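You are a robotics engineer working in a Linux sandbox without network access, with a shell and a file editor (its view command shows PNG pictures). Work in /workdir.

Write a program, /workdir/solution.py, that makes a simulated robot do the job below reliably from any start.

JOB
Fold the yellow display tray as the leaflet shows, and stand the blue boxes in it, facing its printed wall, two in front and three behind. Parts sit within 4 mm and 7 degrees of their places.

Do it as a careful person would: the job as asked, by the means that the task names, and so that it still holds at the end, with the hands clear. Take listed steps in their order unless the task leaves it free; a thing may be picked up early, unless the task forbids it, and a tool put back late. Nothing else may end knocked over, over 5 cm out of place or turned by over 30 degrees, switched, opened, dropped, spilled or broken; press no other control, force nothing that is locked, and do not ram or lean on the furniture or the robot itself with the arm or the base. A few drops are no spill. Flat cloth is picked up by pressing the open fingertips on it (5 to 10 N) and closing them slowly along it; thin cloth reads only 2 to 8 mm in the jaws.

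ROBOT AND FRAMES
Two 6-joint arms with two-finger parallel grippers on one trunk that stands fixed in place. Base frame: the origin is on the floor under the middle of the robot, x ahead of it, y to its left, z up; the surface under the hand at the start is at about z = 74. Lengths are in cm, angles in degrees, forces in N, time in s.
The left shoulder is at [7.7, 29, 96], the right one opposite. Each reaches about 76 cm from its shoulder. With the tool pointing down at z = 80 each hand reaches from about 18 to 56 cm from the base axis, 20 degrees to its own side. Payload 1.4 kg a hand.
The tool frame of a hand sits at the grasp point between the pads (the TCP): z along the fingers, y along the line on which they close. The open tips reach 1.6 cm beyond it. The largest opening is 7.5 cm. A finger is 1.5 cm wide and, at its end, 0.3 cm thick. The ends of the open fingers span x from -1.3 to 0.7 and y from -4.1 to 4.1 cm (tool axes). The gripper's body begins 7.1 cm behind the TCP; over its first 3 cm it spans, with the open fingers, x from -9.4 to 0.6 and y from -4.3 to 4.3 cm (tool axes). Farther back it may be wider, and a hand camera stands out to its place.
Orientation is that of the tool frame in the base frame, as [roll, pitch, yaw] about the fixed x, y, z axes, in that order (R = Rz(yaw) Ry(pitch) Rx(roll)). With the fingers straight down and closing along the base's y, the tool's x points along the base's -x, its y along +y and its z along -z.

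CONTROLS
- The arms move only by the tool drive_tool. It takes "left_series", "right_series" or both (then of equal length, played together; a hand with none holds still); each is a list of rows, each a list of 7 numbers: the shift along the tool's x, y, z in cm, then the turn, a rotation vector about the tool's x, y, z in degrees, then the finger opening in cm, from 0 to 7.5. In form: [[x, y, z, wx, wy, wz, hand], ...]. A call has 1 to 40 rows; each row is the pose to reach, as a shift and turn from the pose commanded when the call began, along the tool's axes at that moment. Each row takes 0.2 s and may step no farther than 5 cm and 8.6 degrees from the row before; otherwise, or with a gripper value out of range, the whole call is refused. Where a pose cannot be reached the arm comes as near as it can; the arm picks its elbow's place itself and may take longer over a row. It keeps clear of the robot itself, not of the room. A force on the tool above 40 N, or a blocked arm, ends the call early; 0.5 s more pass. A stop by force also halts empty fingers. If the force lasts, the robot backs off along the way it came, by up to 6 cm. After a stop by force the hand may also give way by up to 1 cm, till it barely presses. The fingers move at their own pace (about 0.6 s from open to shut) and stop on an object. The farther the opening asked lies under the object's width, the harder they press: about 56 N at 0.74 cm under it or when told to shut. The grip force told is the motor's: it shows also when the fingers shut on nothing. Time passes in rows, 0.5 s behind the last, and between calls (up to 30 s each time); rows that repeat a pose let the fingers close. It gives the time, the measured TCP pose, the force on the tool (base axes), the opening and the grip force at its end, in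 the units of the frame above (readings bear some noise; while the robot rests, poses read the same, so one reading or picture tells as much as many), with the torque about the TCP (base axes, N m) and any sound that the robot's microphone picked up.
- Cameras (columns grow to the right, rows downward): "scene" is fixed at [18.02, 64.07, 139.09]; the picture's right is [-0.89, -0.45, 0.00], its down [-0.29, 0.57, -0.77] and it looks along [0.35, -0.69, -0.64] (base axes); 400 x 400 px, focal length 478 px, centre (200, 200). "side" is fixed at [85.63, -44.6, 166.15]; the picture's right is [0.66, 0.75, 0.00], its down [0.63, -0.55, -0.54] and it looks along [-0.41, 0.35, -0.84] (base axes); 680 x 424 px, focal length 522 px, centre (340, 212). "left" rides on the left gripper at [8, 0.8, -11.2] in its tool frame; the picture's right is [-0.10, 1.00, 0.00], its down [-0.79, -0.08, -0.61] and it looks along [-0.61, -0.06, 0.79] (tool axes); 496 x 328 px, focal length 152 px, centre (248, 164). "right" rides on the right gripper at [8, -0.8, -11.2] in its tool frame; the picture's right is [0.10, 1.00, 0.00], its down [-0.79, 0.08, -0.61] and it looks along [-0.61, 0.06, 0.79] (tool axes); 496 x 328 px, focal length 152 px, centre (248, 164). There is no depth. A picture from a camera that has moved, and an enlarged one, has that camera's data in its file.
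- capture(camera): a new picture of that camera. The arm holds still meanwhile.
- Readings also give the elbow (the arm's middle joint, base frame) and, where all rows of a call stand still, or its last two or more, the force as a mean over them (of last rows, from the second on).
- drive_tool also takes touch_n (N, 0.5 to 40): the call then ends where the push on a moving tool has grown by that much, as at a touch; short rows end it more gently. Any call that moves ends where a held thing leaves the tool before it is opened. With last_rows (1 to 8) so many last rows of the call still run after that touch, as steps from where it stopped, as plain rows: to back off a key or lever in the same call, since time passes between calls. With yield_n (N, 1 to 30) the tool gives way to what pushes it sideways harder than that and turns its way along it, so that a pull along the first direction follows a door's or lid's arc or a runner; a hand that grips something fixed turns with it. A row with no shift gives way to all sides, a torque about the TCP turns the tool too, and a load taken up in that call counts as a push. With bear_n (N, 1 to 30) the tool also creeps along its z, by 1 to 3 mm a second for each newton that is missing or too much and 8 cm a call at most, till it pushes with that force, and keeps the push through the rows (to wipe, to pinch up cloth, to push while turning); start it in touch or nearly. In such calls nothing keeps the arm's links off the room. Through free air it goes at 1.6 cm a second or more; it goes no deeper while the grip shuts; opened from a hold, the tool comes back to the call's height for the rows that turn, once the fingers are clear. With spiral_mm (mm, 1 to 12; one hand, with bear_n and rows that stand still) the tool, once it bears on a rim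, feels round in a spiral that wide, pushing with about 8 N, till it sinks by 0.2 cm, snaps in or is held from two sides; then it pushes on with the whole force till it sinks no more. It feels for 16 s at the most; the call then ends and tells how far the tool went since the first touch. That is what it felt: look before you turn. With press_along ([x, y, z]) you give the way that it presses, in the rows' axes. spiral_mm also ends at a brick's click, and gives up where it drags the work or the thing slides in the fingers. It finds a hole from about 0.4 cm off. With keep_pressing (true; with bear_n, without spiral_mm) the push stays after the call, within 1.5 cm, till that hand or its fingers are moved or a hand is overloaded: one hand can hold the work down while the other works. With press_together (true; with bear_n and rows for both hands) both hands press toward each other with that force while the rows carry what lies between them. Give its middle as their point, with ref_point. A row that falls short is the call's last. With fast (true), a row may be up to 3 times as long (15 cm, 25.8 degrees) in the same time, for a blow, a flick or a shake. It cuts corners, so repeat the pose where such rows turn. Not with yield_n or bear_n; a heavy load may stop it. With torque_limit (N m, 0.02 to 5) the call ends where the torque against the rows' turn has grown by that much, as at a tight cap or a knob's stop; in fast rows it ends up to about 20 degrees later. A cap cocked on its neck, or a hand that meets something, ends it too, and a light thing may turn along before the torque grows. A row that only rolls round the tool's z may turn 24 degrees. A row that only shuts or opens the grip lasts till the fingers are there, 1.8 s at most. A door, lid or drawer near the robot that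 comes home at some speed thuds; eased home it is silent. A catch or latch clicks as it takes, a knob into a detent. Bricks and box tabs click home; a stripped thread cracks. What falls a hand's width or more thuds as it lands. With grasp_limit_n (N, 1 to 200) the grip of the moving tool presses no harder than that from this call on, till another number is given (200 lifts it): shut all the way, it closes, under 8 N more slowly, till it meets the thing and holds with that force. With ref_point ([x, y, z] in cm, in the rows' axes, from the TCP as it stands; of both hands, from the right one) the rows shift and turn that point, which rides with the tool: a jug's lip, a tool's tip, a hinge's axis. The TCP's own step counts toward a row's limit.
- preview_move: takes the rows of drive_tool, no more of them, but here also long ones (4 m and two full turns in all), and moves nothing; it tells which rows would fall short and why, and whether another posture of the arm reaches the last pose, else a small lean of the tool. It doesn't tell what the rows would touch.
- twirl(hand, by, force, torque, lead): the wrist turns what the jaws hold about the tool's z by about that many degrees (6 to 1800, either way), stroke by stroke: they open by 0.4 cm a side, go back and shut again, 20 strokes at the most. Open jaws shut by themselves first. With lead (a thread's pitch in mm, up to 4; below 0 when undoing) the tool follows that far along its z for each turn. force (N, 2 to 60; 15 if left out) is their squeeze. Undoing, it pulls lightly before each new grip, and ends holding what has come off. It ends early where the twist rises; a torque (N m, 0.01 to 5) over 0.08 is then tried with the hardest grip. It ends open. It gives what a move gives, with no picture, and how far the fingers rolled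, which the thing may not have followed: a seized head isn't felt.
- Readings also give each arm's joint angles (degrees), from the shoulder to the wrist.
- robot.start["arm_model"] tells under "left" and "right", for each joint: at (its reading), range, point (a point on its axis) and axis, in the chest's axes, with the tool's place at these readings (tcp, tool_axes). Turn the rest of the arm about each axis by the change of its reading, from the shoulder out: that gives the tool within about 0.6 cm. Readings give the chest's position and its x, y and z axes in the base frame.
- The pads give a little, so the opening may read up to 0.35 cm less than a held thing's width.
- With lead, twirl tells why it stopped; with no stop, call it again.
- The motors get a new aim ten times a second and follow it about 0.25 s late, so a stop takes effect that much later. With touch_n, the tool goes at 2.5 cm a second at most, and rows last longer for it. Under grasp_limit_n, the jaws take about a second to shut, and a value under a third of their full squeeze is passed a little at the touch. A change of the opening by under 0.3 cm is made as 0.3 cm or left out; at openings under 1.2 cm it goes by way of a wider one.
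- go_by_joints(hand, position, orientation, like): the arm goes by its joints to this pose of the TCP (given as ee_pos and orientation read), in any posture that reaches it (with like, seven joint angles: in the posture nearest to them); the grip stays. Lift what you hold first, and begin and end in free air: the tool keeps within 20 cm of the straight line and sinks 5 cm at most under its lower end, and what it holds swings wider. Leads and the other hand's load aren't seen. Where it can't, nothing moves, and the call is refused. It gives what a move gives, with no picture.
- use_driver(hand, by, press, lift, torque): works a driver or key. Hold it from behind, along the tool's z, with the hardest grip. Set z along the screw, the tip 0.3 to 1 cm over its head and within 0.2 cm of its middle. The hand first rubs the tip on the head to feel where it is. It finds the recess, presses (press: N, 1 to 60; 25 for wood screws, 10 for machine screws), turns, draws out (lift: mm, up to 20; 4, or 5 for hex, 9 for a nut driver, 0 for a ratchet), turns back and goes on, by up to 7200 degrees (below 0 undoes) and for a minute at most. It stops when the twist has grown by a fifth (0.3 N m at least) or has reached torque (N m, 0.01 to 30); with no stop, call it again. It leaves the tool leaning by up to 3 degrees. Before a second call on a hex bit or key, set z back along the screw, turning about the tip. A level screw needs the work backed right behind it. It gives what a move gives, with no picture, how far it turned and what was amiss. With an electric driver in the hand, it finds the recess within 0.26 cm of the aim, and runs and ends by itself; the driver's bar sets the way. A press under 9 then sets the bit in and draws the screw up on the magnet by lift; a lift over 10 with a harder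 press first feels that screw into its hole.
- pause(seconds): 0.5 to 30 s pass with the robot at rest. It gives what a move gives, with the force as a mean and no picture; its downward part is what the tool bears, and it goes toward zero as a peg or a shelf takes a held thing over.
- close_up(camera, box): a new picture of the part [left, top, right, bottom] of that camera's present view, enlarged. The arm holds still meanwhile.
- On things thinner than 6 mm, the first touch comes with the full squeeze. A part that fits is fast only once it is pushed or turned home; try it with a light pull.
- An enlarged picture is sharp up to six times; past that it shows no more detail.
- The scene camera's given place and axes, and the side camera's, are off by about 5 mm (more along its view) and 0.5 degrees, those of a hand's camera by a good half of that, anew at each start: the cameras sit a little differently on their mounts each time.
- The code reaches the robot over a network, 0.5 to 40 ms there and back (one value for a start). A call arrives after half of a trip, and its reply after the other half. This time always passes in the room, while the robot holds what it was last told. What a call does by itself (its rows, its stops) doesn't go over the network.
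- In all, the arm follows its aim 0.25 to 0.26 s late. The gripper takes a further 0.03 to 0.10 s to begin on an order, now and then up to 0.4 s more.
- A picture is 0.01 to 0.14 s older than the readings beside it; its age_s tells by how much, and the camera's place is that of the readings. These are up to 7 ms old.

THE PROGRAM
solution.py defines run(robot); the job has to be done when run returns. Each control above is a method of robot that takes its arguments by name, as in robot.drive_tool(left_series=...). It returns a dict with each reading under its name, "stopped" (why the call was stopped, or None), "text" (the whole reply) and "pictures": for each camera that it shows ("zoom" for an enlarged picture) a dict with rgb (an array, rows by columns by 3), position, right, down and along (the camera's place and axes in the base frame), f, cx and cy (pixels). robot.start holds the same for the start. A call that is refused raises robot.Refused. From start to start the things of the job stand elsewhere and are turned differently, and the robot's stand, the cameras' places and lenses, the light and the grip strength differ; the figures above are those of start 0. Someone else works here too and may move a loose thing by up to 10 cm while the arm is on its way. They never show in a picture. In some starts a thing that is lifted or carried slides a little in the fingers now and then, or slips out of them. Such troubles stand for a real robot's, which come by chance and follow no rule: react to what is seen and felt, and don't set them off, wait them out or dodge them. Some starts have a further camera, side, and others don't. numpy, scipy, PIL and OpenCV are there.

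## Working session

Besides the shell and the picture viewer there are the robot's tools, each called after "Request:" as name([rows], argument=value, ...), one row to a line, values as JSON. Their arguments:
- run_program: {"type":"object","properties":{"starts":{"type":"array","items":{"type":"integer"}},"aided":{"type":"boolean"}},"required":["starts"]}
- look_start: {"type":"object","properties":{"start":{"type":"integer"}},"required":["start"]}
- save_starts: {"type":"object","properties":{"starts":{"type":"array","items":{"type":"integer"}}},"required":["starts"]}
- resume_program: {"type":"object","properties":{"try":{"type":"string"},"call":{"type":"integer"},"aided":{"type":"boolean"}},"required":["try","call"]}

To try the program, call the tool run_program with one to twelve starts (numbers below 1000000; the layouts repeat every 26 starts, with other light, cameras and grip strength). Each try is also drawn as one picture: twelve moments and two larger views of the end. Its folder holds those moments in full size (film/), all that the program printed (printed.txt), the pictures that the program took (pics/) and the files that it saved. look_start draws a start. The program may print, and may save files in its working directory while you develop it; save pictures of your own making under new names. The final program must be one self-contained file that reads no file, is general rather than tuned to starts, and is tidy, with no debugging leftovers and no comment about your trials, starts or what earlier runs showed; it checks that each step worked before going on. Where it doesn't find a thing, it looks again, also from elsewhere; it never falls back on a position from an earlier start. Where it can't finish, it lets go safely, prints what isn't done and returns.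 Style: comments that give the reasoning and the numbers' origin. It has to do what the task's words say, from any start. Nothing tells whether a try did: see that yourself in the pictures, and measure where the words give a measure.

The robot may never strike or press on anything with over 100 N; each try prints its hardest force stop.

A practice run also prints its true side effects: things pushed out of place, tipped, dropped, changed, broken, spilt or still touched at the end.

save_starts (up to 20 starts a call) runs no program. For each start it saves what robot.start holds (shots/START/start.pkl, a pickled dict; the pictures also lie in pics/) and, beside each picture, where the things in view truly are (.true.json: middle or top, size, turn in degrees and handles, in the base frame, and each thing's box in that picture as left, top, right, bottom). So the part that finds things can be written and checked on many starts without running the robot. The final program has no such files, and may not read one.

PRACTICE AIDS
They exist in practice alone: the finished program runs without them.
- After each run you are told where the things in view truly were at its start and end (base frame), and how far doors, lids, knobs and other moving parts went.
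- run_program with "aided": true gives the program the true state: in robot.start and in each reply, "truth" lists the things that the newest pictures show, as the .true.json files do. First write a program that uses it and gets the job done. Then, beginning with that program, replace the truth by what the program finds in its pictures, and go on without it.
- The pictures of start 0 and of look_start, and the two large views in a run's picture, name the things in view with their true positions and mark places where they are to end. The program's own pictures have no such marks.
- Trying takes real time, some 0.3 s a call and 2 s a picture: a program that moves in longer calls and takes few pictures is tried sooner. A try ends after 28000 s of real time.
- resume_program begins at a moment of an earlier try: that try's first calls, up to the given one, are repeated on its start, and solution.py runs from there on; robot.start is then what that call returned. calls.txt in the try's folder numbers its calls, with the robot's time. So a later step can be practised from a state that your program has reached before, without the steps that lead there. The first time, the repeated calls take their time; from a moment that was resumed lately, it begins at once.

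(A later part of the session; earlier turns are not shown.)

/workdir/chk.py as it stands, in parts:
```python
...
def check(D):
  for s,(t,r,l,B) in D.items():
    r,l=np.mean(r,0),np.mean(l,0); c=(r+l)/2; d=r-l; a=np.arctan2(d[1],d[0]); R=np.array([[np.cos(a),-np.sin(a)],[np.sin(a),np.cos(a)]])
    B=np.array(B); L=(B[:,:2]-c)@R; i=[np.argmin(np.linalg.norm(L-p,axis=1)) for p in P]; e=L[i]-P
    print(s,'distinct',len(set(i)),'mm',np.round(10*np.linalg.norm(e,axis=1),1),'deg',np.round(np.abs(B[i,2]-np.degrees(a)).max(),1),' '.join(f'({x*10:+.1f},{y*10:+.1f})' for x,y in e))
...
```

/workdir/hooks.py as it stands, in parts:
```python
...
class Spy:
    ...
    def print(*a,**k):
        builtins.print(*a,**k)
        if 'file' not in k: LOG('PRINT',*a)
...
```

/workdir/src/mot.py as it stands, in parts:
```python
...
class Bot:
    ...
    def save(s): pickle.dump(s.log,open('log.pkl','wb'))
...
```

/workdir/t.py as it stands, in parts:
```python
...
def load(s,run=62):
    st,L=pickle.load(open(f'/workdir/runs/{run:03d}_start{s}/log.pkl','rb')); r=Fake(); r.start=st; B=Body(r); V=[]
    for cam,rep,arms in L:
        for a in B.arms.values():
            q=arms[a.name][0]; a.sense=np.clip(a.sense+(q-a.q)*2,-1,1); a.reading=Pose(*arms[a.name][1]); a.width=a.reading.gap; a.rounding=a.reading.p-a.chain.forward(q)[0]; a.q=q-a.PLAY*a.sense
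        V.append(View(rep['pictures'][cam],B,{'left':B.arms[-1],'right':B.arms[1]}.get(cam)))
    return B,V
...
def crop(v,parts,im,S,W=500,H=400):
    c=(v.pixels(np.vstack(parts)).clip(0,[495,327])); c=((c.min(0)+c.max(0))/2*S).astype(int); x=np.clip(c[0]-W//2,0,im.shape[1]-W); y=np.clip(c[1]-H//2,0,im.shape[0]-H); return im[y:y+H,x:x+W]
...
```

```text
truly, at the end (base frame, cm): yellow display tray middle [37.2, -1.4, 74.1], turned -94.0 degrees; cistern block box middle [40.6, 5.2, 78.4], turned -94.0 degrees; cistern block box middle [40.1, -1.6, 78.4], turned -94.0 degrees; cistern block box middle [33.8, -4.6, 78.4], turned -94.0 degrees; cistern block box middle [34.3, 2.1, 78.4], turned -93.0 degrees; cistern block box middle [39.7, -8.2, 78.4], turned -94.0 degrees; yellow display tray right wall top middle [36.5, -12.4, 79.5], turned to 89.4 degrees (shut 90.0, open 0.0); yellow display tray right outer wall middle [36.4, -12.7, 76.8], turned to 89.5 degrees (shut 90.0, open 0.0); yellow display tray right front ear middle [32.6, -12.1, 76.7], turned to 89.6 degrees (shut 90.0, open 0.0); yellow display tray right inner wall middle [36.5, -12.0, 76.9], turned to 89.9 degrees (shut 90.0, open 0.0); yellow display tray right back ear middle [40.3, -12.6, 76.7], turned to 89.6 degrees (shut 90.0, open 0.0); yellow display tray left wall top middle [37.9, 9.6, 79.5], turned to 89.1 degrees (shut 90.0, open 0.0); yellow display tray left front ear middle [34.0, 9.8, 76.7], turned to 89.6 degrees (shut 90.0, open 0.0); yellow display tray left outer wall middle [37.9, 9.9, 76.8], turned to 89.5 degrees (shut 90.0, open 0.0); yellow display tray left inner wall middle [37.8, 9.2, 76.9], turned to 90.2 degrees (shut 90.0, open 0.0); yellow display tray left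 back ear middle [41.7, 9.4, 76.7], turned to 89.6 degrees (shut 90.0, open 0.0)
truly, parts that move: yellow display tray right front ear turns from 90 (shut) to 0 (open) degrees: 0 at the start, -76.4 to 161.5 on the way, 89.6 at the end; yellow display tray front wall turns from 90 (shut) to 0 (open) degrees: 0 at the start, 0 to 160.5 on the way, 89.4 at the end; yellow display tray right outer wall turns from 90 (shut) to 0 (open) degrees: 0 at the start, -0.1 to 90.6 on the way, 89.5 at the end; yellow display tray right wall top turns from 90 (shut) to 0 (open) degrees: 0 at the start, -0.1 to 96.8 on the way, 89.4 at the end; yellow display tray right inner wall turns from 90 (shut) to 0 (open) degrees: 0 at the start, 0 to 110 on the way, 89.9 at the end; yellow display tray right back ear turns from 90 (shut) to 0 (open) degrees: 0 at the start, -68.3 to 156.7 on the way, 89.6 at the end; yellow display tray left front ear turns from 90 (shut) to 0 (open) degrees: 0 at the start, -76.4 to 161.3 on the way, 89.6 at the end; yellow display tray back wall turns from 90 (shut) to 0 (open) degrees: 0 at the start, 0 to 159 on the way, 89.4 at the end
standing the boxes in the tray: stopped in row 4 (left hand): the held thing left the tool; the commanded pose is now the measured one; looking again
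Done: the tray is locked and the five boxes stand in their places.

start 139: the program ran to its end; ended at 1092 s after 569 calls; force stops 1, the hardest at 40 N; side effects: none; picture: runs/102_start139/film.png
truly, at the start (base frame, cm): yellow display tray middle [49.8, 5.2, 74.1], turned -80.0 degrees; cistern block box middle [46.3, 30.6, 78.1], turned -93.0 degrees; cistern block box middle [64.3, 28.0, 78.1], turned -123.0 degrees; cistern block box middle [34.8, -24.1, 78.1], turned 39.0 degrees; cistern block box middle [43.9, -28.1, 78.1], turned -93.0 degrees; cistern block box middle [56.8, -29.7, 78.1], turned -74.0 degrees; yellow display tray left front ear middle [38.1, 17.4, 74.1], turned to 0.0 degrees (shut 90.0, open 0.0); yellow display tray front wall middle [40.4, 3.5, 74.1], turned to 0.0 degrees (shut 90.0, open 0.0); yellow display tray left outer wall middle [47.4, 19.0, 74.1], turned to 0.0 degrees (shut 90.0, open 0.0); yellow display tray left wall top middle [46.9, 21.9, 74.1], turned to 0.0 degrees (shut 90.0, open 0.0); yellow display tray left inner wall middle [46.4, 24.8, 74.1], turned to 0.0 degrees (shut 90.0, open 0.0); yellow display tray right front ear middle [43.0, -10.3, 74.1], turned to 0.0 degrees (shut 90.0, open 0.0); yellow display tray left back ear middle [56.7, 20.7, 74.1], turned to 0.0 degrees (shut 90.0, open 0.0); yellow display tray back wall middle [59.2, 6.9, 74.1], turned to 0.0 degrees (shut 90.0, open 0.0); yellow display tray right outer wall middle [52.3, -8.6, 74.1], turned to 0.0 degrees (shut 90.0, open 0.0); yellow display tray right wall top middle [52.8, -11.5, 74.1], turned to 0.0 degrees (shut 90.0, open 0.0)
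truly, at the end (base frame, cm): yellow display tray middle [36.0, -1.3, 74.1], turned -98.0 degrees; cistern block box middle [39.2, -1.9, 78.4], turned -97.0 degrees; cistern block box middle [39.9, 4.9, 78.4], turned -99.0 degrees; cistern block box middle [32.5, -4.3, 78.4], turned -98.0 degrees; cistern block box middle [33.5, 2.2, 78.4], turned -98.0 degrees; cistern block box middle [38.1, -8.3, 78.4], turned -98.0 degrees; yellow display tray right wall top middle [34.4, -12.3, 79.5], turned to 88.6 degrees (shut 90.0, open 0.0); yellow display tray right outer wall middle [34.4, -12.6, 76.8], turned to 89.5 degrees (shut 90.0, open 0.0); yellow display tray right front ear middle [30.6, -11.7, 76.7], turned to 89.6 degrees (shut 90.0, open 0.0); yellow display tray right inner wall middle [34.5, -11.9, 76.9], turned to 90.7 degrees (shut 90.0, open 0.0); yellow display tray right back ear middle [38.2, -12.8, 76.7], turned to 89.6 degrees (shut 90.0, open 0.0); yellow display tray left wall top middle [37.5, 9.6, 79.5], turned to 89.2 degrees (shut 90.0, open 0.0); yellow display tray left front ear middle [33.7, 10.1, 76.7], turned to 89.6 degrees (shut 90.0, open 0.0); yellow display tray left outer wall middle [37.6, 9.9, 76.8], turned to 89.5 degrees (shut 90.0, open 0.0); yellow display tray left inner wall middle [37.5, 9.2, 76.9], turned to 90.0 degrees (shut 90.0, open 0.0); yellow display tray left back ear middle [41.4, 9.0, 76.7], turned to 89.6 degrees (shut 90.0, open 0.0)
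truly, parts that move: yellow display tray left front ear turns from 90 (shut) to 0 (open) degrees: 0 at the start, -76.8 to 162.2 on the way, 89.6 at the end; yellow display tray front wall turns from 90 (shut) to 0 (open) degrees: 0 at the start, 0 to 160.6 on the way, 89.4 at the end; yellow display tray left outer wall turns from 90 (shut) to 0 (open) degrees: 0 at the start, -0.3 to 90.6 on the way, 89.5 at the end; yellow display tray left wall top turns from 90 (shut) to 0 (open) degrees: 0 at the start, 0 to 97.9 on the way, 89.2 at the end; yellow display tray left inner wall turns from 90 (shut) to 0 (open) degrees: 0 at the start, 0 to 107.3 on the way, 90 at the end; yellow display tray right front ear turns from 90 (shut) to 0 (open) degrees: 0 at the start, -76.8 to 162.6 on the way, 89.6 at the end; yellow display tray left back ear turns from 90 (shut) to 0 (open) degrees: 0 at the start, -68.3 to 156.5 on the way, 89.6 at the end; yellow display tray back wall turns from 90 (shut) to 0 (open) degrees: 0 at the start, 0 to 159 on the way, 89.4 at the end
Done: the tray is locked and the five boxes stand in their places.
```

```bash
cd /workdir && cat > chk2.py <<'EOF'
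from chk import check
D={
128:(0,[(37.9,-12.2),(34.1,-12.3),(37.9,-12.6),(37.9,-11.9),(41.8,-12.2)],[(37.7,9.8),(33.9,9.8),(37.7,10.1),(37.7,9.4),(41.6,9.8)],[(40.7,-1.2,-89),(40.8,5.3,-89),(34.6,2.0,-90),(34.8,-4.6,-90),(40.9,-7.9,-89)]),
129:(0,[(38.5,-12.2),(34.7,-12.3),(38.5,-12.5),(38.5,-11.8),(42.4,-12.1)],[(38.0,9.9),(34.2,9.8),(38.0,10.2),(38.0,9.5),(41.9,9.9)],[(41.4,-1.0,-88),(41.1,5.3,-89),(35.3,-4.6,-89),(35.1,1.9,-89),(41.3,-7.7,-88)]),
130:(0,[(37.2,-13.1),(33.3,-12.9),(37.2,-13.4),(37.2,-12.7),(41.0,-13.3)],[(38.4,8.9),(34.5,9.1),(38.4,9.3),(38.3,8.6),(42.2,8.7)],[(40.8,-2.3,-93),(41.2,4.2,-93),(34.4,-5.2,-93),(40.3,-9.0,-94),(34.8,1.3,-93)]),
131:(0,[(35.1,-12.4),(35.1,-12.7),(31.3,-11.8),(35.2,-12.0),(38.9,-12.9)],[(38.3,9.5),(34.5,10.0),(38.3,9.8),(38.2,9.1),(42.1,8.9)],[(40.5,4.7,-98),(38.9,-8.4,-98),(33.1,-4.3,-98),(34.1,2.5,-98),(39.8,-2.0,-98)]),
132:(0,[(35.8,-11.3),(35.8,-11.6),(35.9,-10.9)],[(38.7,10.6),(38.8,10.9),(38.7,10.2)],[(40.2,-.7,-98),(41.0,5.9,-97),(39.3,-7.4,-98),(33.8,-3.4,-97),(34.6,3.2,-97)]),
133:(0,[(34.9,-12.1),(34.9,-12.4),(31.1,-11.5),(35.0,-11.7),(38.8,-12.6)],[(38.2,9.8),(34.4,10.3),(38.3,10.1),(38.2,9.4),(42.0,9.2)],[(39.5,-1.5,-99),(40.7,4.9,-99),(34.1,2.5,-99),(32.9,-4.0,-99),(38.5,-8.1,-98)]),
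134:(0,[(34.5,-11.8),(34.5,-12.2),(30.7,-11.3),(34.6,-11.4),(38.3,-12.3)],[(37.3,10.0),(33.5,10.5),(37.4,10.4),(37.3,9.7),(41.2,9.5)],[(39.0,-1.4,-97),(38.0,-7.9,-98),(33.3,2.6,-96),(32.4,-3.7,-97),(39.8,5.4,-98)]),
135:(0,[(36.0,-12.6),(36.0,-12.9),(32.2,-12.2),(36.0,-12.2),(39.9,-12.9)],[(37.8,9.4),(33.9,9.7),(37.8,9.7),(37.7,9.0),(41.6,9.1)],[(39.9,-2.0,-94),(40.3,4.8,-95),(34.1,2.0,-94),(39.4,-8.7,-95),(33.6,-4.6,-94)]),
136:(0,[(35.6,-11.8),(35.5,-12.1),(31.7,-11.4),(35.6,-11.4),(39.4,-12.2)],[(37.8,10.1),(33.9,10.5),(37.8,10.5),(37.7,9.8),(41.6,9.7)],[(39.5,-1.1,-96),(39.0,-7.6,-96),(33.3,-3.9,-96),(33.9,2.8,-95),(40.2,5.4,-96)]),
137:(0,[(34.2,-10.8),(34.2,-11.1),(38.0,-11.4),(34.3,-10.4),(30.5,-10.1)],[(38.1,10.9),(34.3,11.6),(38.1,11.3),(38.0,10.6),(41.8,10.3)],[(40.3,6.2,-100),(33.6,3.9,-100),(37.8,-7.1,-100),(39.1,-.5,-100),(32.4,-2.8,-100)]),
138:(0,[(36.5,-12.4),(36.4,-12.7),(32.6,-12.1),(36.5,-12.0),(40.3,-12.6)],[(37.9,9.6),(34.0,9.8),(37.9,9.9),(37.8,9.2),(41.7,9.4)],[(40.6,5.2,-94),(40.1,-1.6,-94),(33.8,-4.6,-94),(34.3,2.1,-93),(39.7,-8.2,-94)]),
139:(0,[(34.4,-12.3),(34.4,-12.6),(30.6,-11.7),(34.5,-11.9),(38.2,-12.8)],[(37.5,9.6),(33.7,10.1),(37.6,9.9),(37.5,9.2),(41.4,9.0)],[(39.2,-1.9,-97),(39.9,4.9,-99),(32.5,-4.3,-98),(33.5,2.2,-98),(38.1,-8.3,-98)]),
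}
check(D)
EOF
python3 chk2.py
md5sum solution.py runs/101_start116/solution.py runs/102_start139/solution.py
```

```text
128 distinct 5 mm [1.5 1.7 0.6 1.6 0.1] deg 0.5 (+1.5,-0.1) (-0.0,-1.7) (+0.5,-0.3) (+0.7,-1.4) (+0.1,-0.0)
129 distinct 5 mm [2.7 1.2 1.7 2.1 0.4] deg 0.7 (+2.6,-0.7) (-0.9,+0.8) (-0.4,-1.7) (+2.0,-0.5) (+0.4,+0.0)
130 distinct 5 mm [2.  0.6 2.  1.5 1.5] deg 0.9 (+2.0,+0.4) (+0.6,-0.1) (+1.2,-1.5) (+1.1,-1.0) (-0.3,-1.5)
131 distinct 5 mm [1.7 1.4 1.5 2.3 1. ] deg 0.2 (+0.2,-1.7) (+1.0,+1.0) (-0.9,+1.2) (-2.1,-0.9) (+0.1,-1.0)
132 distinct 5 mm [1.9 1.2 1.4 1.8 1.5] deg 0.6 (-0.3,-1.9) (-0.4,-1.1) (+0.7,-1.2) (+1.6,-0.8) (+1.5,-0.0)
133 distinct 5 mm [1.4 1.4 1.3 1.  1.7] deg 0.5 (+0.5,+1.2) (-0.9,-1.1) (-0.6,-1.2) (+0.9,+0.5) (+0.4,-1.7)
134 distinct 5 mm [0.9 1.3 1.1 2.1 1.3] deg 1.4 (-0.8,-0.2) (+1.1,+0.6) (+0.4,-1.0) (+2.1,-0.1) (-0.9,-0.9)
135 distinct 5 mm [1.6 1.7 2.4 0.3 0.7] deg 0.5 (+0.1,-1.6) (+1.7,-0.2) (+2.4,+0.1) (-0.3,-0.2) (-0.7,+0.1)
136 distinct 5 mm [1.8 2.  1.5 0.6 0.6] deg 0.7 (+1.0,-1.5) (-0.2,-2.0) (-1.5,-0.5) (-0.1,-0.6) (+0.6,+0.1)
137 distinct 5 mm [0.9 0.8 2.3 1.2 2.2] deg 0.0 (-0.9,-0.2) (+0.7,-0.4) (+1.5,-1.8) (+0.2,-1.2) (+1.7,-1.4)
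138 distinct 5 mm [1.5 1.1 0.8 0.4 1.3] deg 0.7 (-1.5,-0.4) (+0.2,-1.0) (-0.2,-0.8) (+0.3,-0.3) (+0.9,-1.0)
139 distinct 5 mm [1.1 2.3 0.8 1.9 0.9] deg 1.1 (-0.9,-0.5) (+0.9,+2.2) (-0.7,+0.3) (+1.7,+0.9) (+0.8,+0.2)
921cf76022f410a07459e209d8b53a0e  solution.py
921cf76022f410a07459e209d8b53a0e  runs/101_start116/solution.py
921cf76022f410a07459e209d8b53a0e  runs/102_start139/solution.py
```

View /workdir/runs/102_start131/film.png

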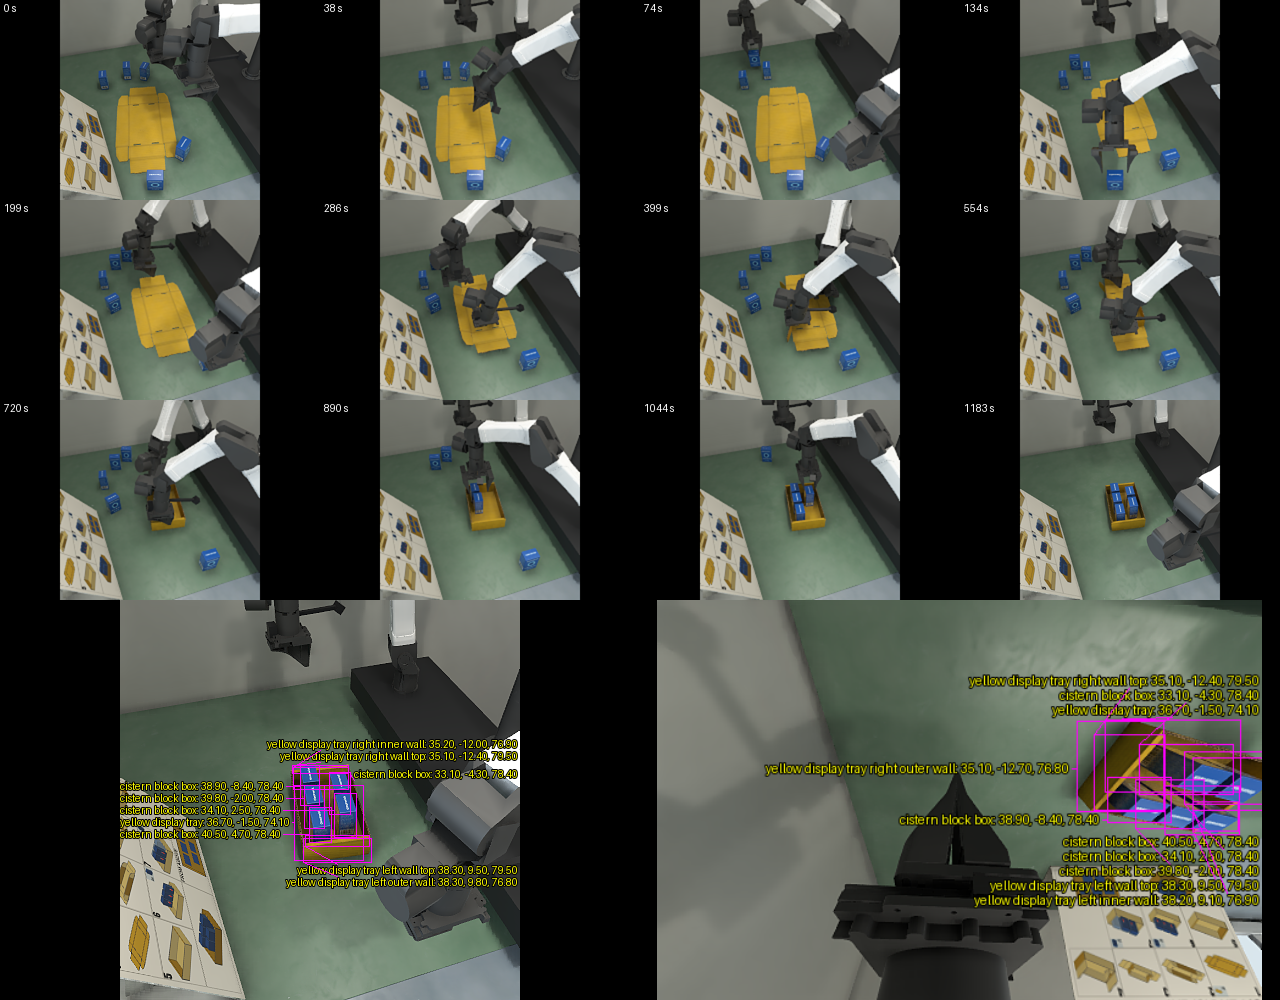

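Request:
run_program(starts=[140,141])

```text
start 140: the program ran to its end; ended at 1231 s after 658 calls; force stops 1, the hardest at 40 N; side effects: none; picture: runs/103_start140/film.png
truly, at the start (base frame, cm): yellow display tray middle [53.0, -4.7, 74.1], turned -117.0 degrees; cistern block box middle [43.9, 22.9, 78.1], turned -110.0 degrees; cistern block box middle [57.2, 20.5, 78.1], turned -28.0 degrees; cistern block box middle [31.0, -31.5, 78.1], turned -55.0 degrees; cistern block box middle [44.2, -43.0, 78.1], turned -163.0 degrees; cistern block box middle [69.8, -29.5, 78.1], turned -62.0 degrees; yellow display tray right front ear middle [38.2, -13.1, 74.1], turned to 0.0 degrees (shut 90.0, open 0.0); yellow display tray right inner wall middle [44.0, -22.5, 74.2], turned to 0.0 degrees (shut 90.0, open 0.0); yellow display tray right wall top middle [45.4, -19.9, 74.1], turned to 0.0 degrees (shut 90.0, open 0.0); yellow display tray right outer wall middle [46.7, -17.2, 74.1], turned to 0.0 degrees (shut 90.0, open 0.0); yellow display tray right back ear middle [55.1, -21.5, 74.1], turned to 0.0 degrees (shut 90.0, open 0.0); yellow display tray front wall middle [44.5, -0.4, 74.1], turned to 0.0 degrees (shut 90.0, open 0.0); yellow display tray left front ear middle [50.9, 12.1, 74.2], turned to 0.0 degrees (shut 90.0, open 0.0); yellow display tray back wall middle [61.5, -9.0, 74.1], turned to 0.0 degrees (shut 90.0, open 0.0); yellow display tray left outer wall middle [59.3, 7.8, 74.2], turned to 0.0 degrees (shut 90.0, open 0.0); yellow display tray left wall top middle [60.6, 10.4, 74.2], turned to 0.0 degrees (shut 90.0, open 0.0)
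truly, at the end (base frame, cm): yellow display tray middle [37.4, -1.0, 74.1], turned -95.0 degrees; cistern block box middle [39.8, -8.0, 78.4], turned -95.0 degrees; cistern block box middle [40.6, -1.3, 78.4], turned -95.0 degrees; cistern block box middle [34.2, -3.9, 78.4], turned -96.0 degrees; cistern block box middle [34.6, 2.7, 78.4], turned -96.0 degrees; cistern block box middle [41.0, 5.3, 78.4], turned -95.0 degrees; yellow display tray right wall top middle [36.4, -11.9, 79.5], turned to 89.7 degrees (shut 90.0, open 0.0); yellow display tray right outer wall middle [36.4, -12.3, 76.8], turned to 89.5 degrees (shut 90.0, open 0.0); yellow display tray right front ear middle [32.6, -11.6, 76.7], turned to 89.6 degrees (shut 90.0, open 0.0); yellow display tray right inner wall middle [36.4, -11.5, 76.8], turned to 89.5 degrees (shut 90.0, open 0.0); yellow display tray right back ear middle [40.2, -12.3, 76.7], turned to 89.6 degrees (shut 90.0, open 0.0); yellow display tray left wall top middle [38.5, 10.0, 79.5], turned to 89.3 degrees (shut 90.0, open 0.0); yellow display tray left front ear middle [34.6, 10.4, 76.7], turned to 89.6 degrees (shut 90.0, open 0.0); yellow display tray left outer wall middle [38.5, 10.4, 76.8], turned to 89.5 degrees (shut 90.0, open 0.0); yellow display tray left inner wall middle [38.4, 9.6, 76.9], turned to 89.9 degrees (shut 90.0, open 0.0); yellow display tray left back ear middle [42.3, 9.6, 76.7], turned to 89.6 degrees (shut 90.0, open 0.0)
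truly, parts that move: yellow display tray right front ear turns from 90 (shut) to 0 (open) degrees: 0 at the start, -76.7 to 162.2 on the way, 89.6 at the end; yellow display tray right inner wall turns from 90 (shut) to 0 (open) degrees: 0 at the start, 0 to 110.1 on the way, 89.5 at the end; yellow display tray right wall top turns from 90 (shut) to 0 (open) degrees: 0 at the start, -0.2 to 97.9 on the way, 89.7 at the end; yellow display tray right outer wall turns from 90 (shut) to 0 (open) degrees: 0 at the start, 0 to 90.8 on the way, 89.5 at the end; yellow display tray right back ear turns from 90 (shut) to 0 (open) degrees: 0 at the start, -42.3 to 154.6 on the way, 89.6 at the end; yellow display tray front wall turns from 90 (shut) to 0 (open) degrees: 0 at the start, 0 to 160.6 on the way, 89.4 at the end; yellow display tray left front ear turns from 90 (shut) to 0 (open) degrees: 0 at the start, -76.7 to 162.2 on the way, 89.6 at the end; yellow display tray back wall turns from 90 (shut) to 0 (open) degrees: 0 at the start, 0 to 151.2 on the way, 89.4 at the end
Done: the tray is locked and the five boxes stand in their places.

start 141: the program ran to its end; ended at 1346 s after 707 calls; force stops 3, the hardest at 40 N; side effects: none; picture: runs/103_start141/film.png
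truly, at the start (base frame, cm): yellow display tray middle [47.2, -6.9, 74.1], turned -91.0 degrees; cistern block box middle [40.4, 20.1, 78.1], turned -107.0 degrees; cistern block box middle [49.7, 25.2, 78.1], turned -81.0 degrees; cistern block box middle [28.3, -24.8, 78.1], turned -69.0 degrees; cistern block box middle [41.0, -40.0, 78.1], turned -106.0 degrees; cistern block box middle [57.0, -37.3, 78.1], turned -111.0 degrees; yellow display tray left front ear middle [38.1, 7.4, 74.1], turned to 0.0 degrees (shut 90.0, open 0.0); yellow display tray right front ear middle [37.5, -20.8, 74.1], turned to 0.0 degrees (shut 90.0, open 0.0); yellow display tray right inner wall middle [46.7, -26.8, 74.1], turned to 0.0 degrees (shut 90.0, open 0.0); yellow display tray right wall top middle [46.8, -23.9, 74.1], turned to 0.0 degrees (shut 90.0, open 0.0); yellow display tray right outer wall middle [46.9, -20.9, 74.1], turned to 0.0 degrees (shut 90.0, open 0.0); yellow display tray left wall top middle [47.6, 10.1, 74.1], turned to 0.0 degrees (shut 90.0, open 0.0); yellow display tray left outer wall middle [47.6, 7.1, 74.1], turned to 0.0 degrees (shut 90.0, open 0.0); yellow display tray left inner wall middle [47.7, 13.0, 74.1], turned to 0.0 degrees (shut 90.0, open 0.0); yellow display tray front wall middle [37.7, -6.7, 74.1], turned to 0.0 degrees (shut 90.0, open 0.0); yellow display tray right back ear middle [56.3, -21.2, 74.1], turned to 0.0 degrees (shut 90.0, open 0.0)
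truly, at the end (base frame, cm): yellow display tray middle [37.0, -2.1, 74.1], turned -91.0 degrees; cistern block box middle [40.0, -2.0, 78.4], turned -91.0 degrees; cistern block box middle [40.1, -8.9, 78.4], turned -91.0 degrees; cistern block box middle [34.0, 1.3, 78.4], turned -91.0 degrees; cistern block box middle [33.9, -5.3, 78.4], turned -90.0 degrees; cistern block box middle [40.2, 4.5, 78.4], turned -91.0 degrees; yellow display tray right wall top middle [36.9, -13.1, 79.4], turned to 91.2 degrees (shut 90.0, open 0.0); yellow display tray right front ear middle [33.0, -13.1, 76.7], turned to 89.6 degrees (shut 90.0, open 0.0); yellow display tray right outer wall middle [36.9, -13.5, 76.8], turned to 89.5 degrees (shut 90.0, open 0.0); yellow display tray right inner wall middle [36.9, -12.8, 76.8], turned to 88.0 degrees (shut 90.0, open 0.0); yellow display tray left wall top middle [37.2, 8.9, 79.5], turned to 89.9 degrees (shut 90.0, open 0.0); yellow display tray left front ear middle [33.3, 8.9, 76.7], turned to 89.6 degrees (shut 90.0, open 0.0); yellow display tray left outer wall middle [37.2, 9.2, 76.8], turned to 89.5 degrees (shut 90.0, open 0.0); yellow display tray left inner wall middle [37.2, 8.5, 76.8], turned to 89.3 degrees (shut 90.0, open 0.0); yellow display tray left back ear middle [41.0, 8.8, 76.7], turned to 89.6 degrees (shut 90.0, open 0.0); yellow display tray front wall middle [30.1, -2.0, 76.8], turned to 89.4 degrees (shut 90.0, open 0.0)
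truly, parts that move: yellow display tray left front ear turns from 90 (shut) to 0 (open) degrees: 0 at the start, -77.1 to 162.2 on the way, 89.6 at the end; yellow display tray right front ear turns from 90 (shut) to 0 (open) degrees: 0 at the start, -77.1 to 162 on the way, 89.6 at the end; yellow display tray right inner wall turns from 90 (shut) to 0 (open) degrees: 0 at the start, 0 to 106.9 on the way, 88 at the end; yellow display tray right wall top turns from 90 (shut) to 0 (open) degrees: 0 at the start, -0.1 to 95.8 on the way, 91.2 at the end; yellow display tray right outer wall turns from 90 (shut) to 0 (open) degrees: 0 at the start, -0.1 to 90.6 on the way, 89.5 at the end; yellow display tray left wall top turns from 90 (shut) to 0 (open) degrees: 0 at the start, -0.1 to 94.9 on the way, 89.9 at the end; yellow display tray left outer wall turns from 90 (shut) to 0 (open) degrees: 0 at the start, -0.1 to 90.5 on the way, 89.5 at the end; yellow display tray left inner wall turns from 90 (shut) to 0 (open) degrees: 0 at the start, 0 to 107.2 on the way, 89.3 at the end
standing the boxes in the tray: stopped in row 3 (left hand): the held thing left the tool; the commanded pose is now the measured one; looking again
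standing the boxes in the tray: stopped in row 2 (right hand): the held thing left the tool; the commanded pose is now the measured one; looking again
Done: the tray is locked and the five boxes stand in their places.
```

```bash
cd /workdir && python3 - <<'EOF'
from PIL import Image, ImageDraw
import glob
runs=['101_start116','102_start128','102_start131','102_start138']
S=Image.new('RGB',(496*2,328*2))
for i,r in enumerate(runs):
    f=sorted(glob.glob(f'runs/{r}/pics/*.png'))[-1]
    im=Image.open(f).convert('RGB').rotate(180); ImageDraw.Draw(im).text((5,5),f,fill=(255,255,0)); S.paste(im,(i%2*496,i//2*328))
S.resize((1488,984),Image.LANCZOS).save('pics/ends.png')
EOF
```

```text
(no output)
```

View /workdir/pics/ends.png

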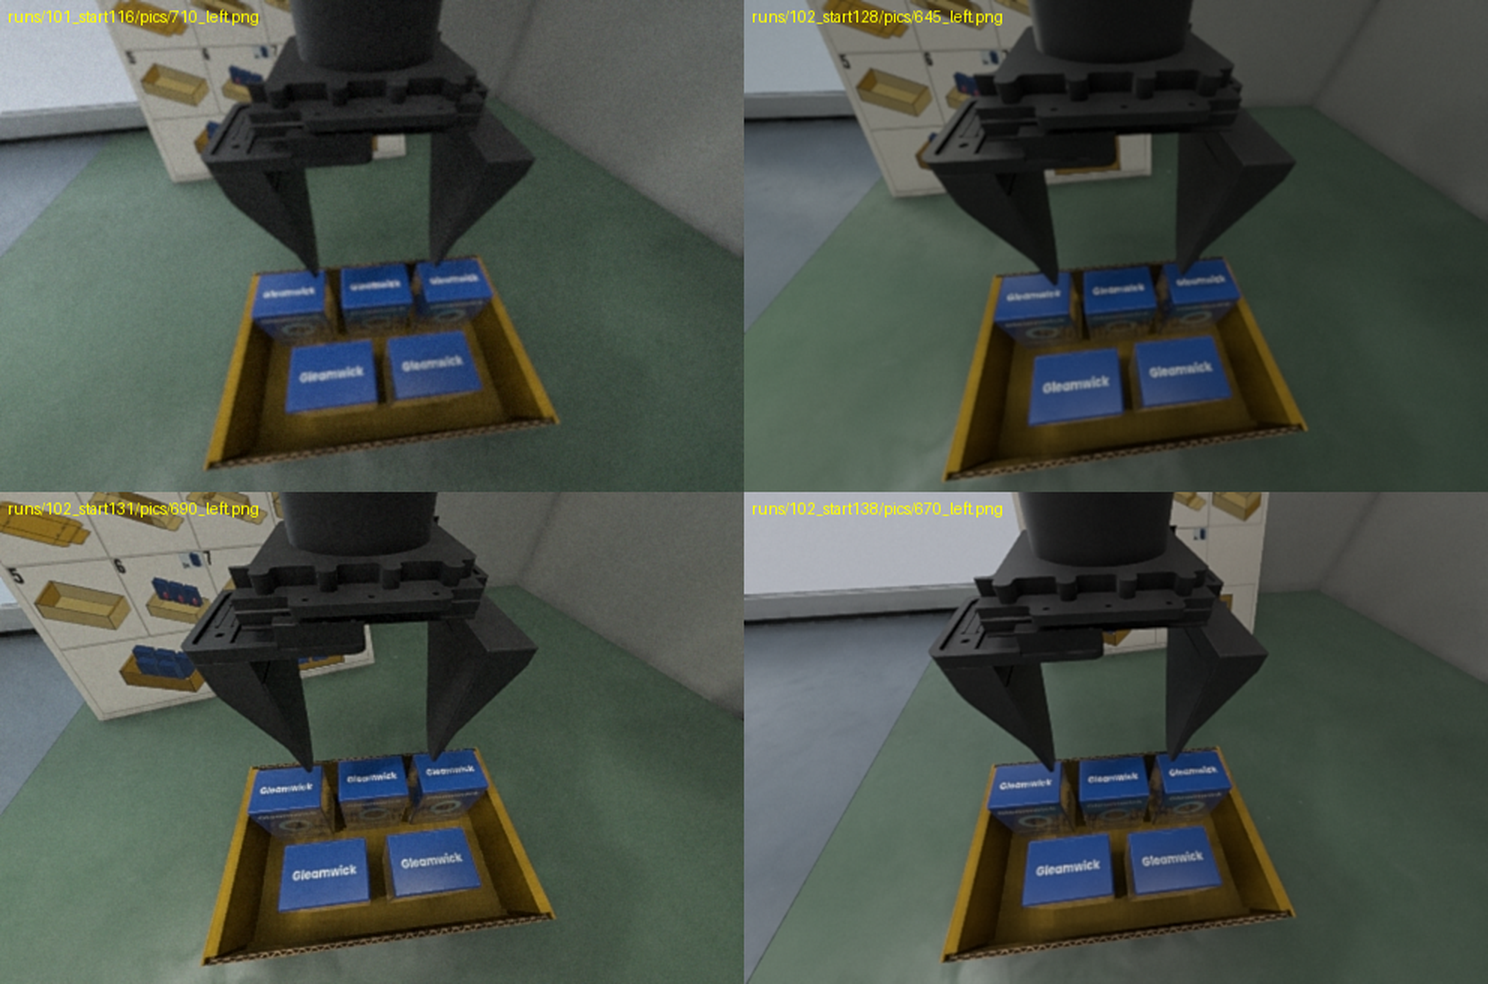

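```bash
cd /workdir && python3 - <<'EOF'
from chk import check
check({
140:(0,[(36.4,-11.9),(36.4,-12.3),(32.6,-11.6),(36.4,-11.5),(40.2,-12.3)],[(38.5,10.0),(34.6,10.4),(38.5,10.4),(38.4,9.6),(42.3,9.6)],[(39.8,-8.0,-95),(40.6,-1.3,-95),(34.2,-3.9,-96),(34.6,2.7,-96),(41.0,5.3,-95)]),
141:(0,[(36.9,-13.1),(36.9,-13.5),(36.9,-12.8)],[(37.2,8.9),(37.2,9.2),(37.2,8.5)],[(40.0,-2.0,-91),(40.1,-8.9,-91),(34.0,1.3,-91),(33.9,-5.3,-90),(40.2,4.5,-91)]),
})
import glob,json,numpy as np
from PIL import Image, ImageDraw
out=[]
for r in ['103_start140','103_start141']:
    best=[]
    for j in sorted(glob.glob(f'runs/{r}/pics/*.json')):
        n=int(j.split('/')[-1].split('_')[0]); d=json.load(open(j))
        if n<480: continue
        p=np.array(d['position']); v=np.array([30,-1.5,77])-p
        if v@d['along']>.5*np.linalg.norm(v): best.append((v[0]/np.linalg.norm(v)**2,j))
    out+=[j[:-5]+'.png' for _,j in sorted(best)[-2:]]
S=Image.new('RGB',(496*2,328*2))
for i,f in enumerate(out):
    im=Image.open(f).convert('RGB').rotate(180); ImageDraw.Draw(im).text((5,5),f,fill=(255,255,0)); S.paste(im,(i%2*496,i//2*328))
S.resize((1240,820),Image.LANCZOS).save('pics/front.png')
EOF
cat runs/10[123]_start*/printed.txt | sed 's/row [0-9]* (\w* hand)//' | cut -c1-110 | sort | uniq -c; md5sum solution.py runs/10[123]_start*/solution.py | cut -c1-32 | uniq -c; grep -n -E '^(import|from) ' solution.py; grep -c print solution.py; grep -n 'print(' solution.py
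```

```text
140 distinct 5 mm [1.2 1.4 1.4 1.2 1.5] deg 0.6 (+0.8,-0.8) (+0.4,+1.4) (+1.4,-0.3) (-0.5,-1.1) (-1.0,+1.1)
141 distinct 5 mm [0.3 2.  1.2 0.8 1.3] deg 0.8 (-0.3,+0.1) (-1.7,-1.0) (+0.7,+0.9) (-0.6,-0.5) (-1.2,-0.6)
     26 Done: the tray is locked and the five boxes stand in their places.
      1 creasing an end flap: a box did not stay where it was put; looking again
      1 creasing an end flap: stopped in : the force on the tool passed its limit at 40 N (the readings are from after
      2 raising a long wall: stopped in : the force on the tool passed its limit at 40 N (the readings are from after 
      1 raising a long wall: the robot fell short of a pose; looking again
      6 standing the boxes in the tray: stopped in : the held thing left the tool; the commanded pose is now the measu
     27 921cf76022f410a07459e209d8b53a0e
12:import contextlib
13:import copy
14:import itertools
15:import re
16:from collections import Counter, namedtuple
18:import cv2
19:import numpy as np
20:from scipy.optimize import least_squares
21:from scipy.spatial.distance import cdist
22:from scipy.spatial.transform import Rotation
18
993:    def by_print(self, view):
1078:def footprint(parts):
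1147:        near = distance_map(np.pad(green | footprint(self.tray.parts()), 20)) < 7
1319:        others = footprint([other.corners() for other in bench.boxes if other is not box])
1326:                & (distance_map(keep_out | footprint(bench.tray.parts())) > 4.2))
1327:        hinders = distance_map(footprint([Tray(HOME).point(part) for part in ELBOW_ROOM])) < 6
1348:        spots = sorted(self.spots(box, footprint([]))[::4], key=lambda spot: abs(spot[1]))
1379:        seen = named or (seen if box.standing else seen.by_print(view))
1509:            if (other.standing and (footprint([other.corners()]) & around).any()
1517:            boxes = [box for box in self.bench.boxes if (footprint([box.corners()]) & keep_out).any()]
1629:        return footprint([self.tray.point(part) for part in ELBOW_ROOM])
1651:        swept = footprint([part for stage in stages for part in stage.parts()])
1995:                print(f"{what}: {why}; looking again")
2053:            porter.set_aside(box, footprint([]))
2067:        print("Done: the tray is locked and the five boxes stand in their places.")
2069:        print(f"Not done: {trouble}")
```

View /workdir/pics/front.png

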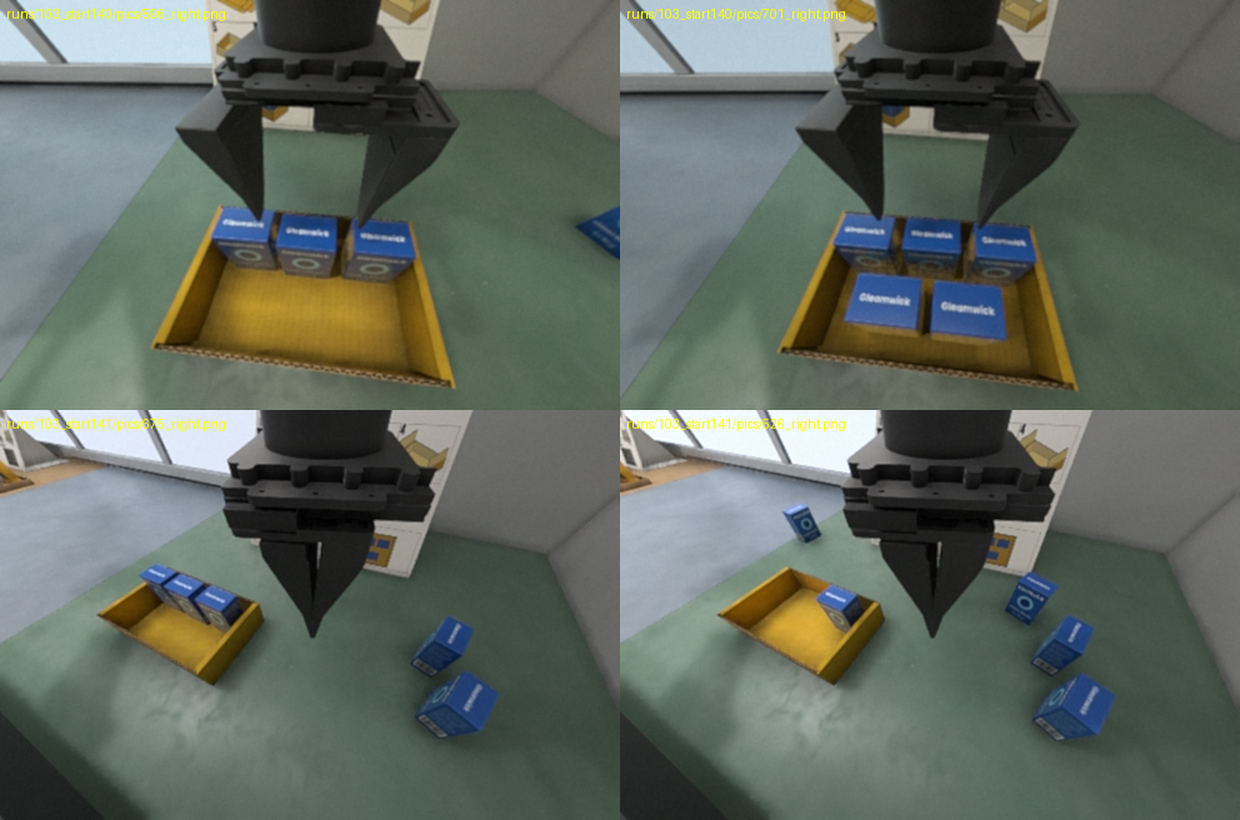

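```bash
cd /workdir && python3 - <<'EOF'
import glob,json,numpy as np
from PIL import Image, ImageDraw, ImageEnhance
c=[]
for r in sorted(glob.glob('runs/10[123]_start*')):
    d=json.load(open(r+'/pics/000_scene.json')); p=np.array(d['position']); v=np.array([30,-1.5,77])-p
    c.append((v[0]/np.linalg.norm(v),r,d))
c.sort(key=lambda x:-x[0]); S=Image.new('RGB',(1200,800))
for i,(s,r,d) in enumerate(c[:6]):
    im=Image.open(sorted(glob.glob(r+'/film/*.png'))[-1]).convert('RGB'); k=im.size[0]/(2*d['cx'])
    v=np.array([35,-1.5,77])-d['position']; z=v@d['along']; u=k*(d['cx']+d['f']*(v@d['right'])/z); w=k*(d['cy']+d['f']*(v@d['down'])/z); h=70*k
    im=ImageEnhance.Brightness(im.crop((u-h,w-h,u+h,w+h)).resize((400,400),Image.LANCZOS)).enhance(1.7); ImageDraw.Draw(im).text((5,5),r,fill=(255,255,0)); S.paste(im,(i%3*400,i//3*400))
S.save('pics/front2.png')
EOF
```

```text
(no output)
```

View /workdir/pics/front2.png

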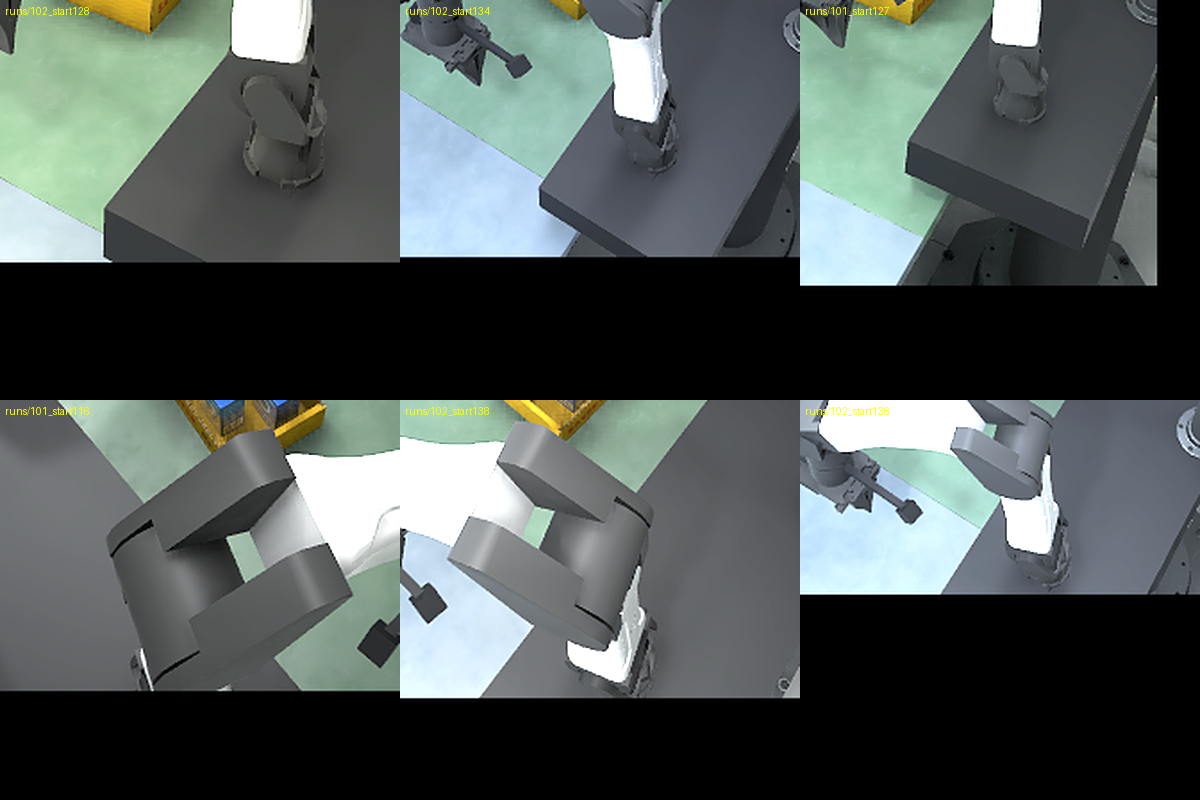

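```bash
cd /workdir && python3 - <<'EOF'
import glob
from PIL import Image, ImageEnhance
ims=[Image.open(sorted(glob.glob(f'runs/{r}/film/*.png'))[-1]).convert('RGB') for r in ('102_start128','101_start127')]
print([i.size for i in ims])
S=Image.new('RGB',(1600,800))
for k,i in enumerate(ims): S.paste(ImageEnhance.Brightness(i.resize((800,800*i.size[1]//i.size[0]),Image.LANCZOS)).enhance(1.5),(800*k,0))
S.save('pics/front3.png')
EOF
```

```text
[(640, 400), (640, 400)]
```

View /workdir/pics/front3.png

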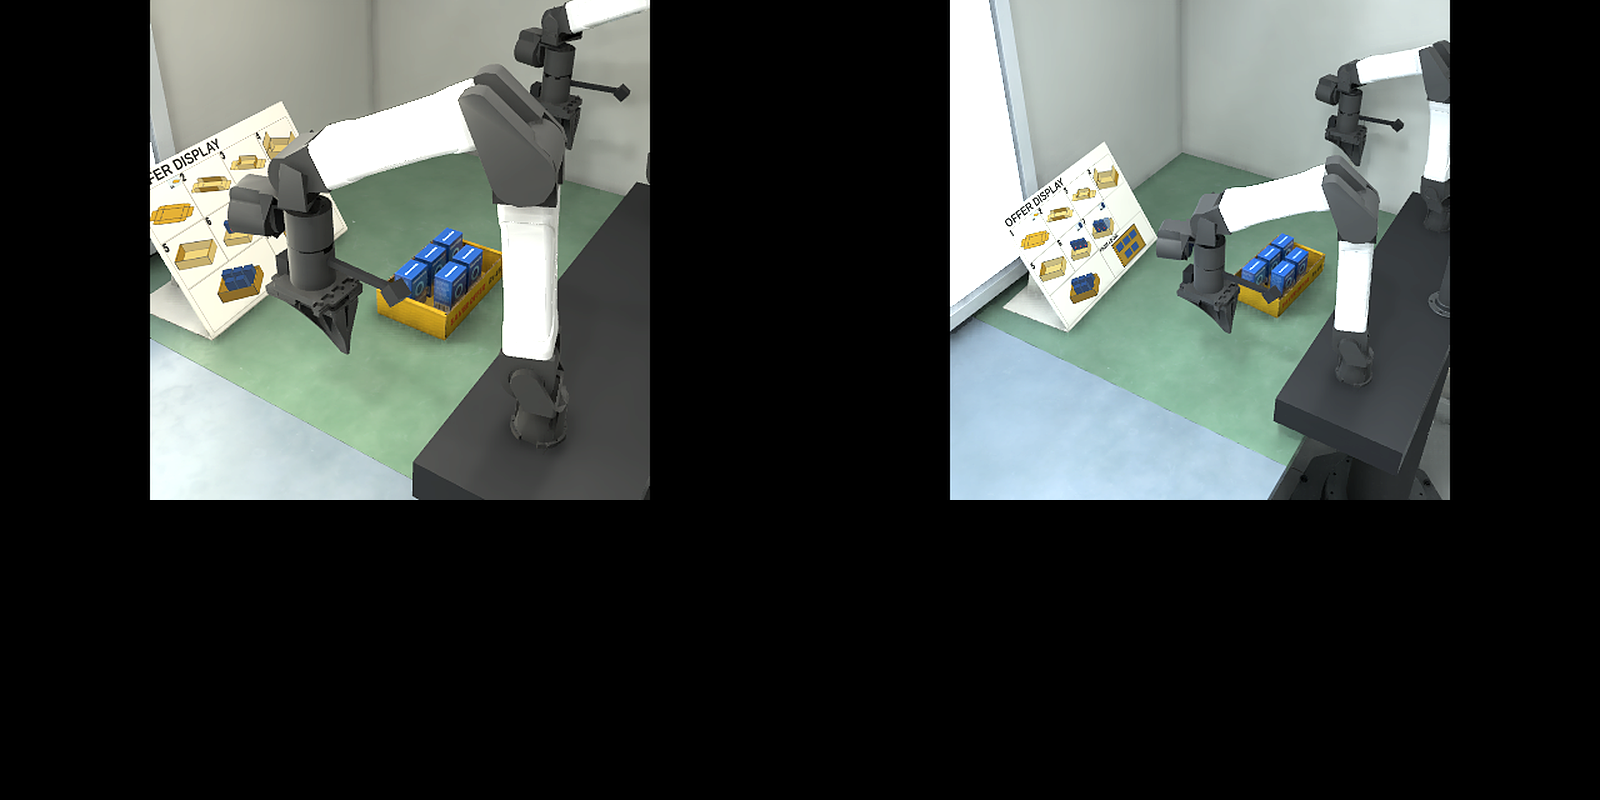

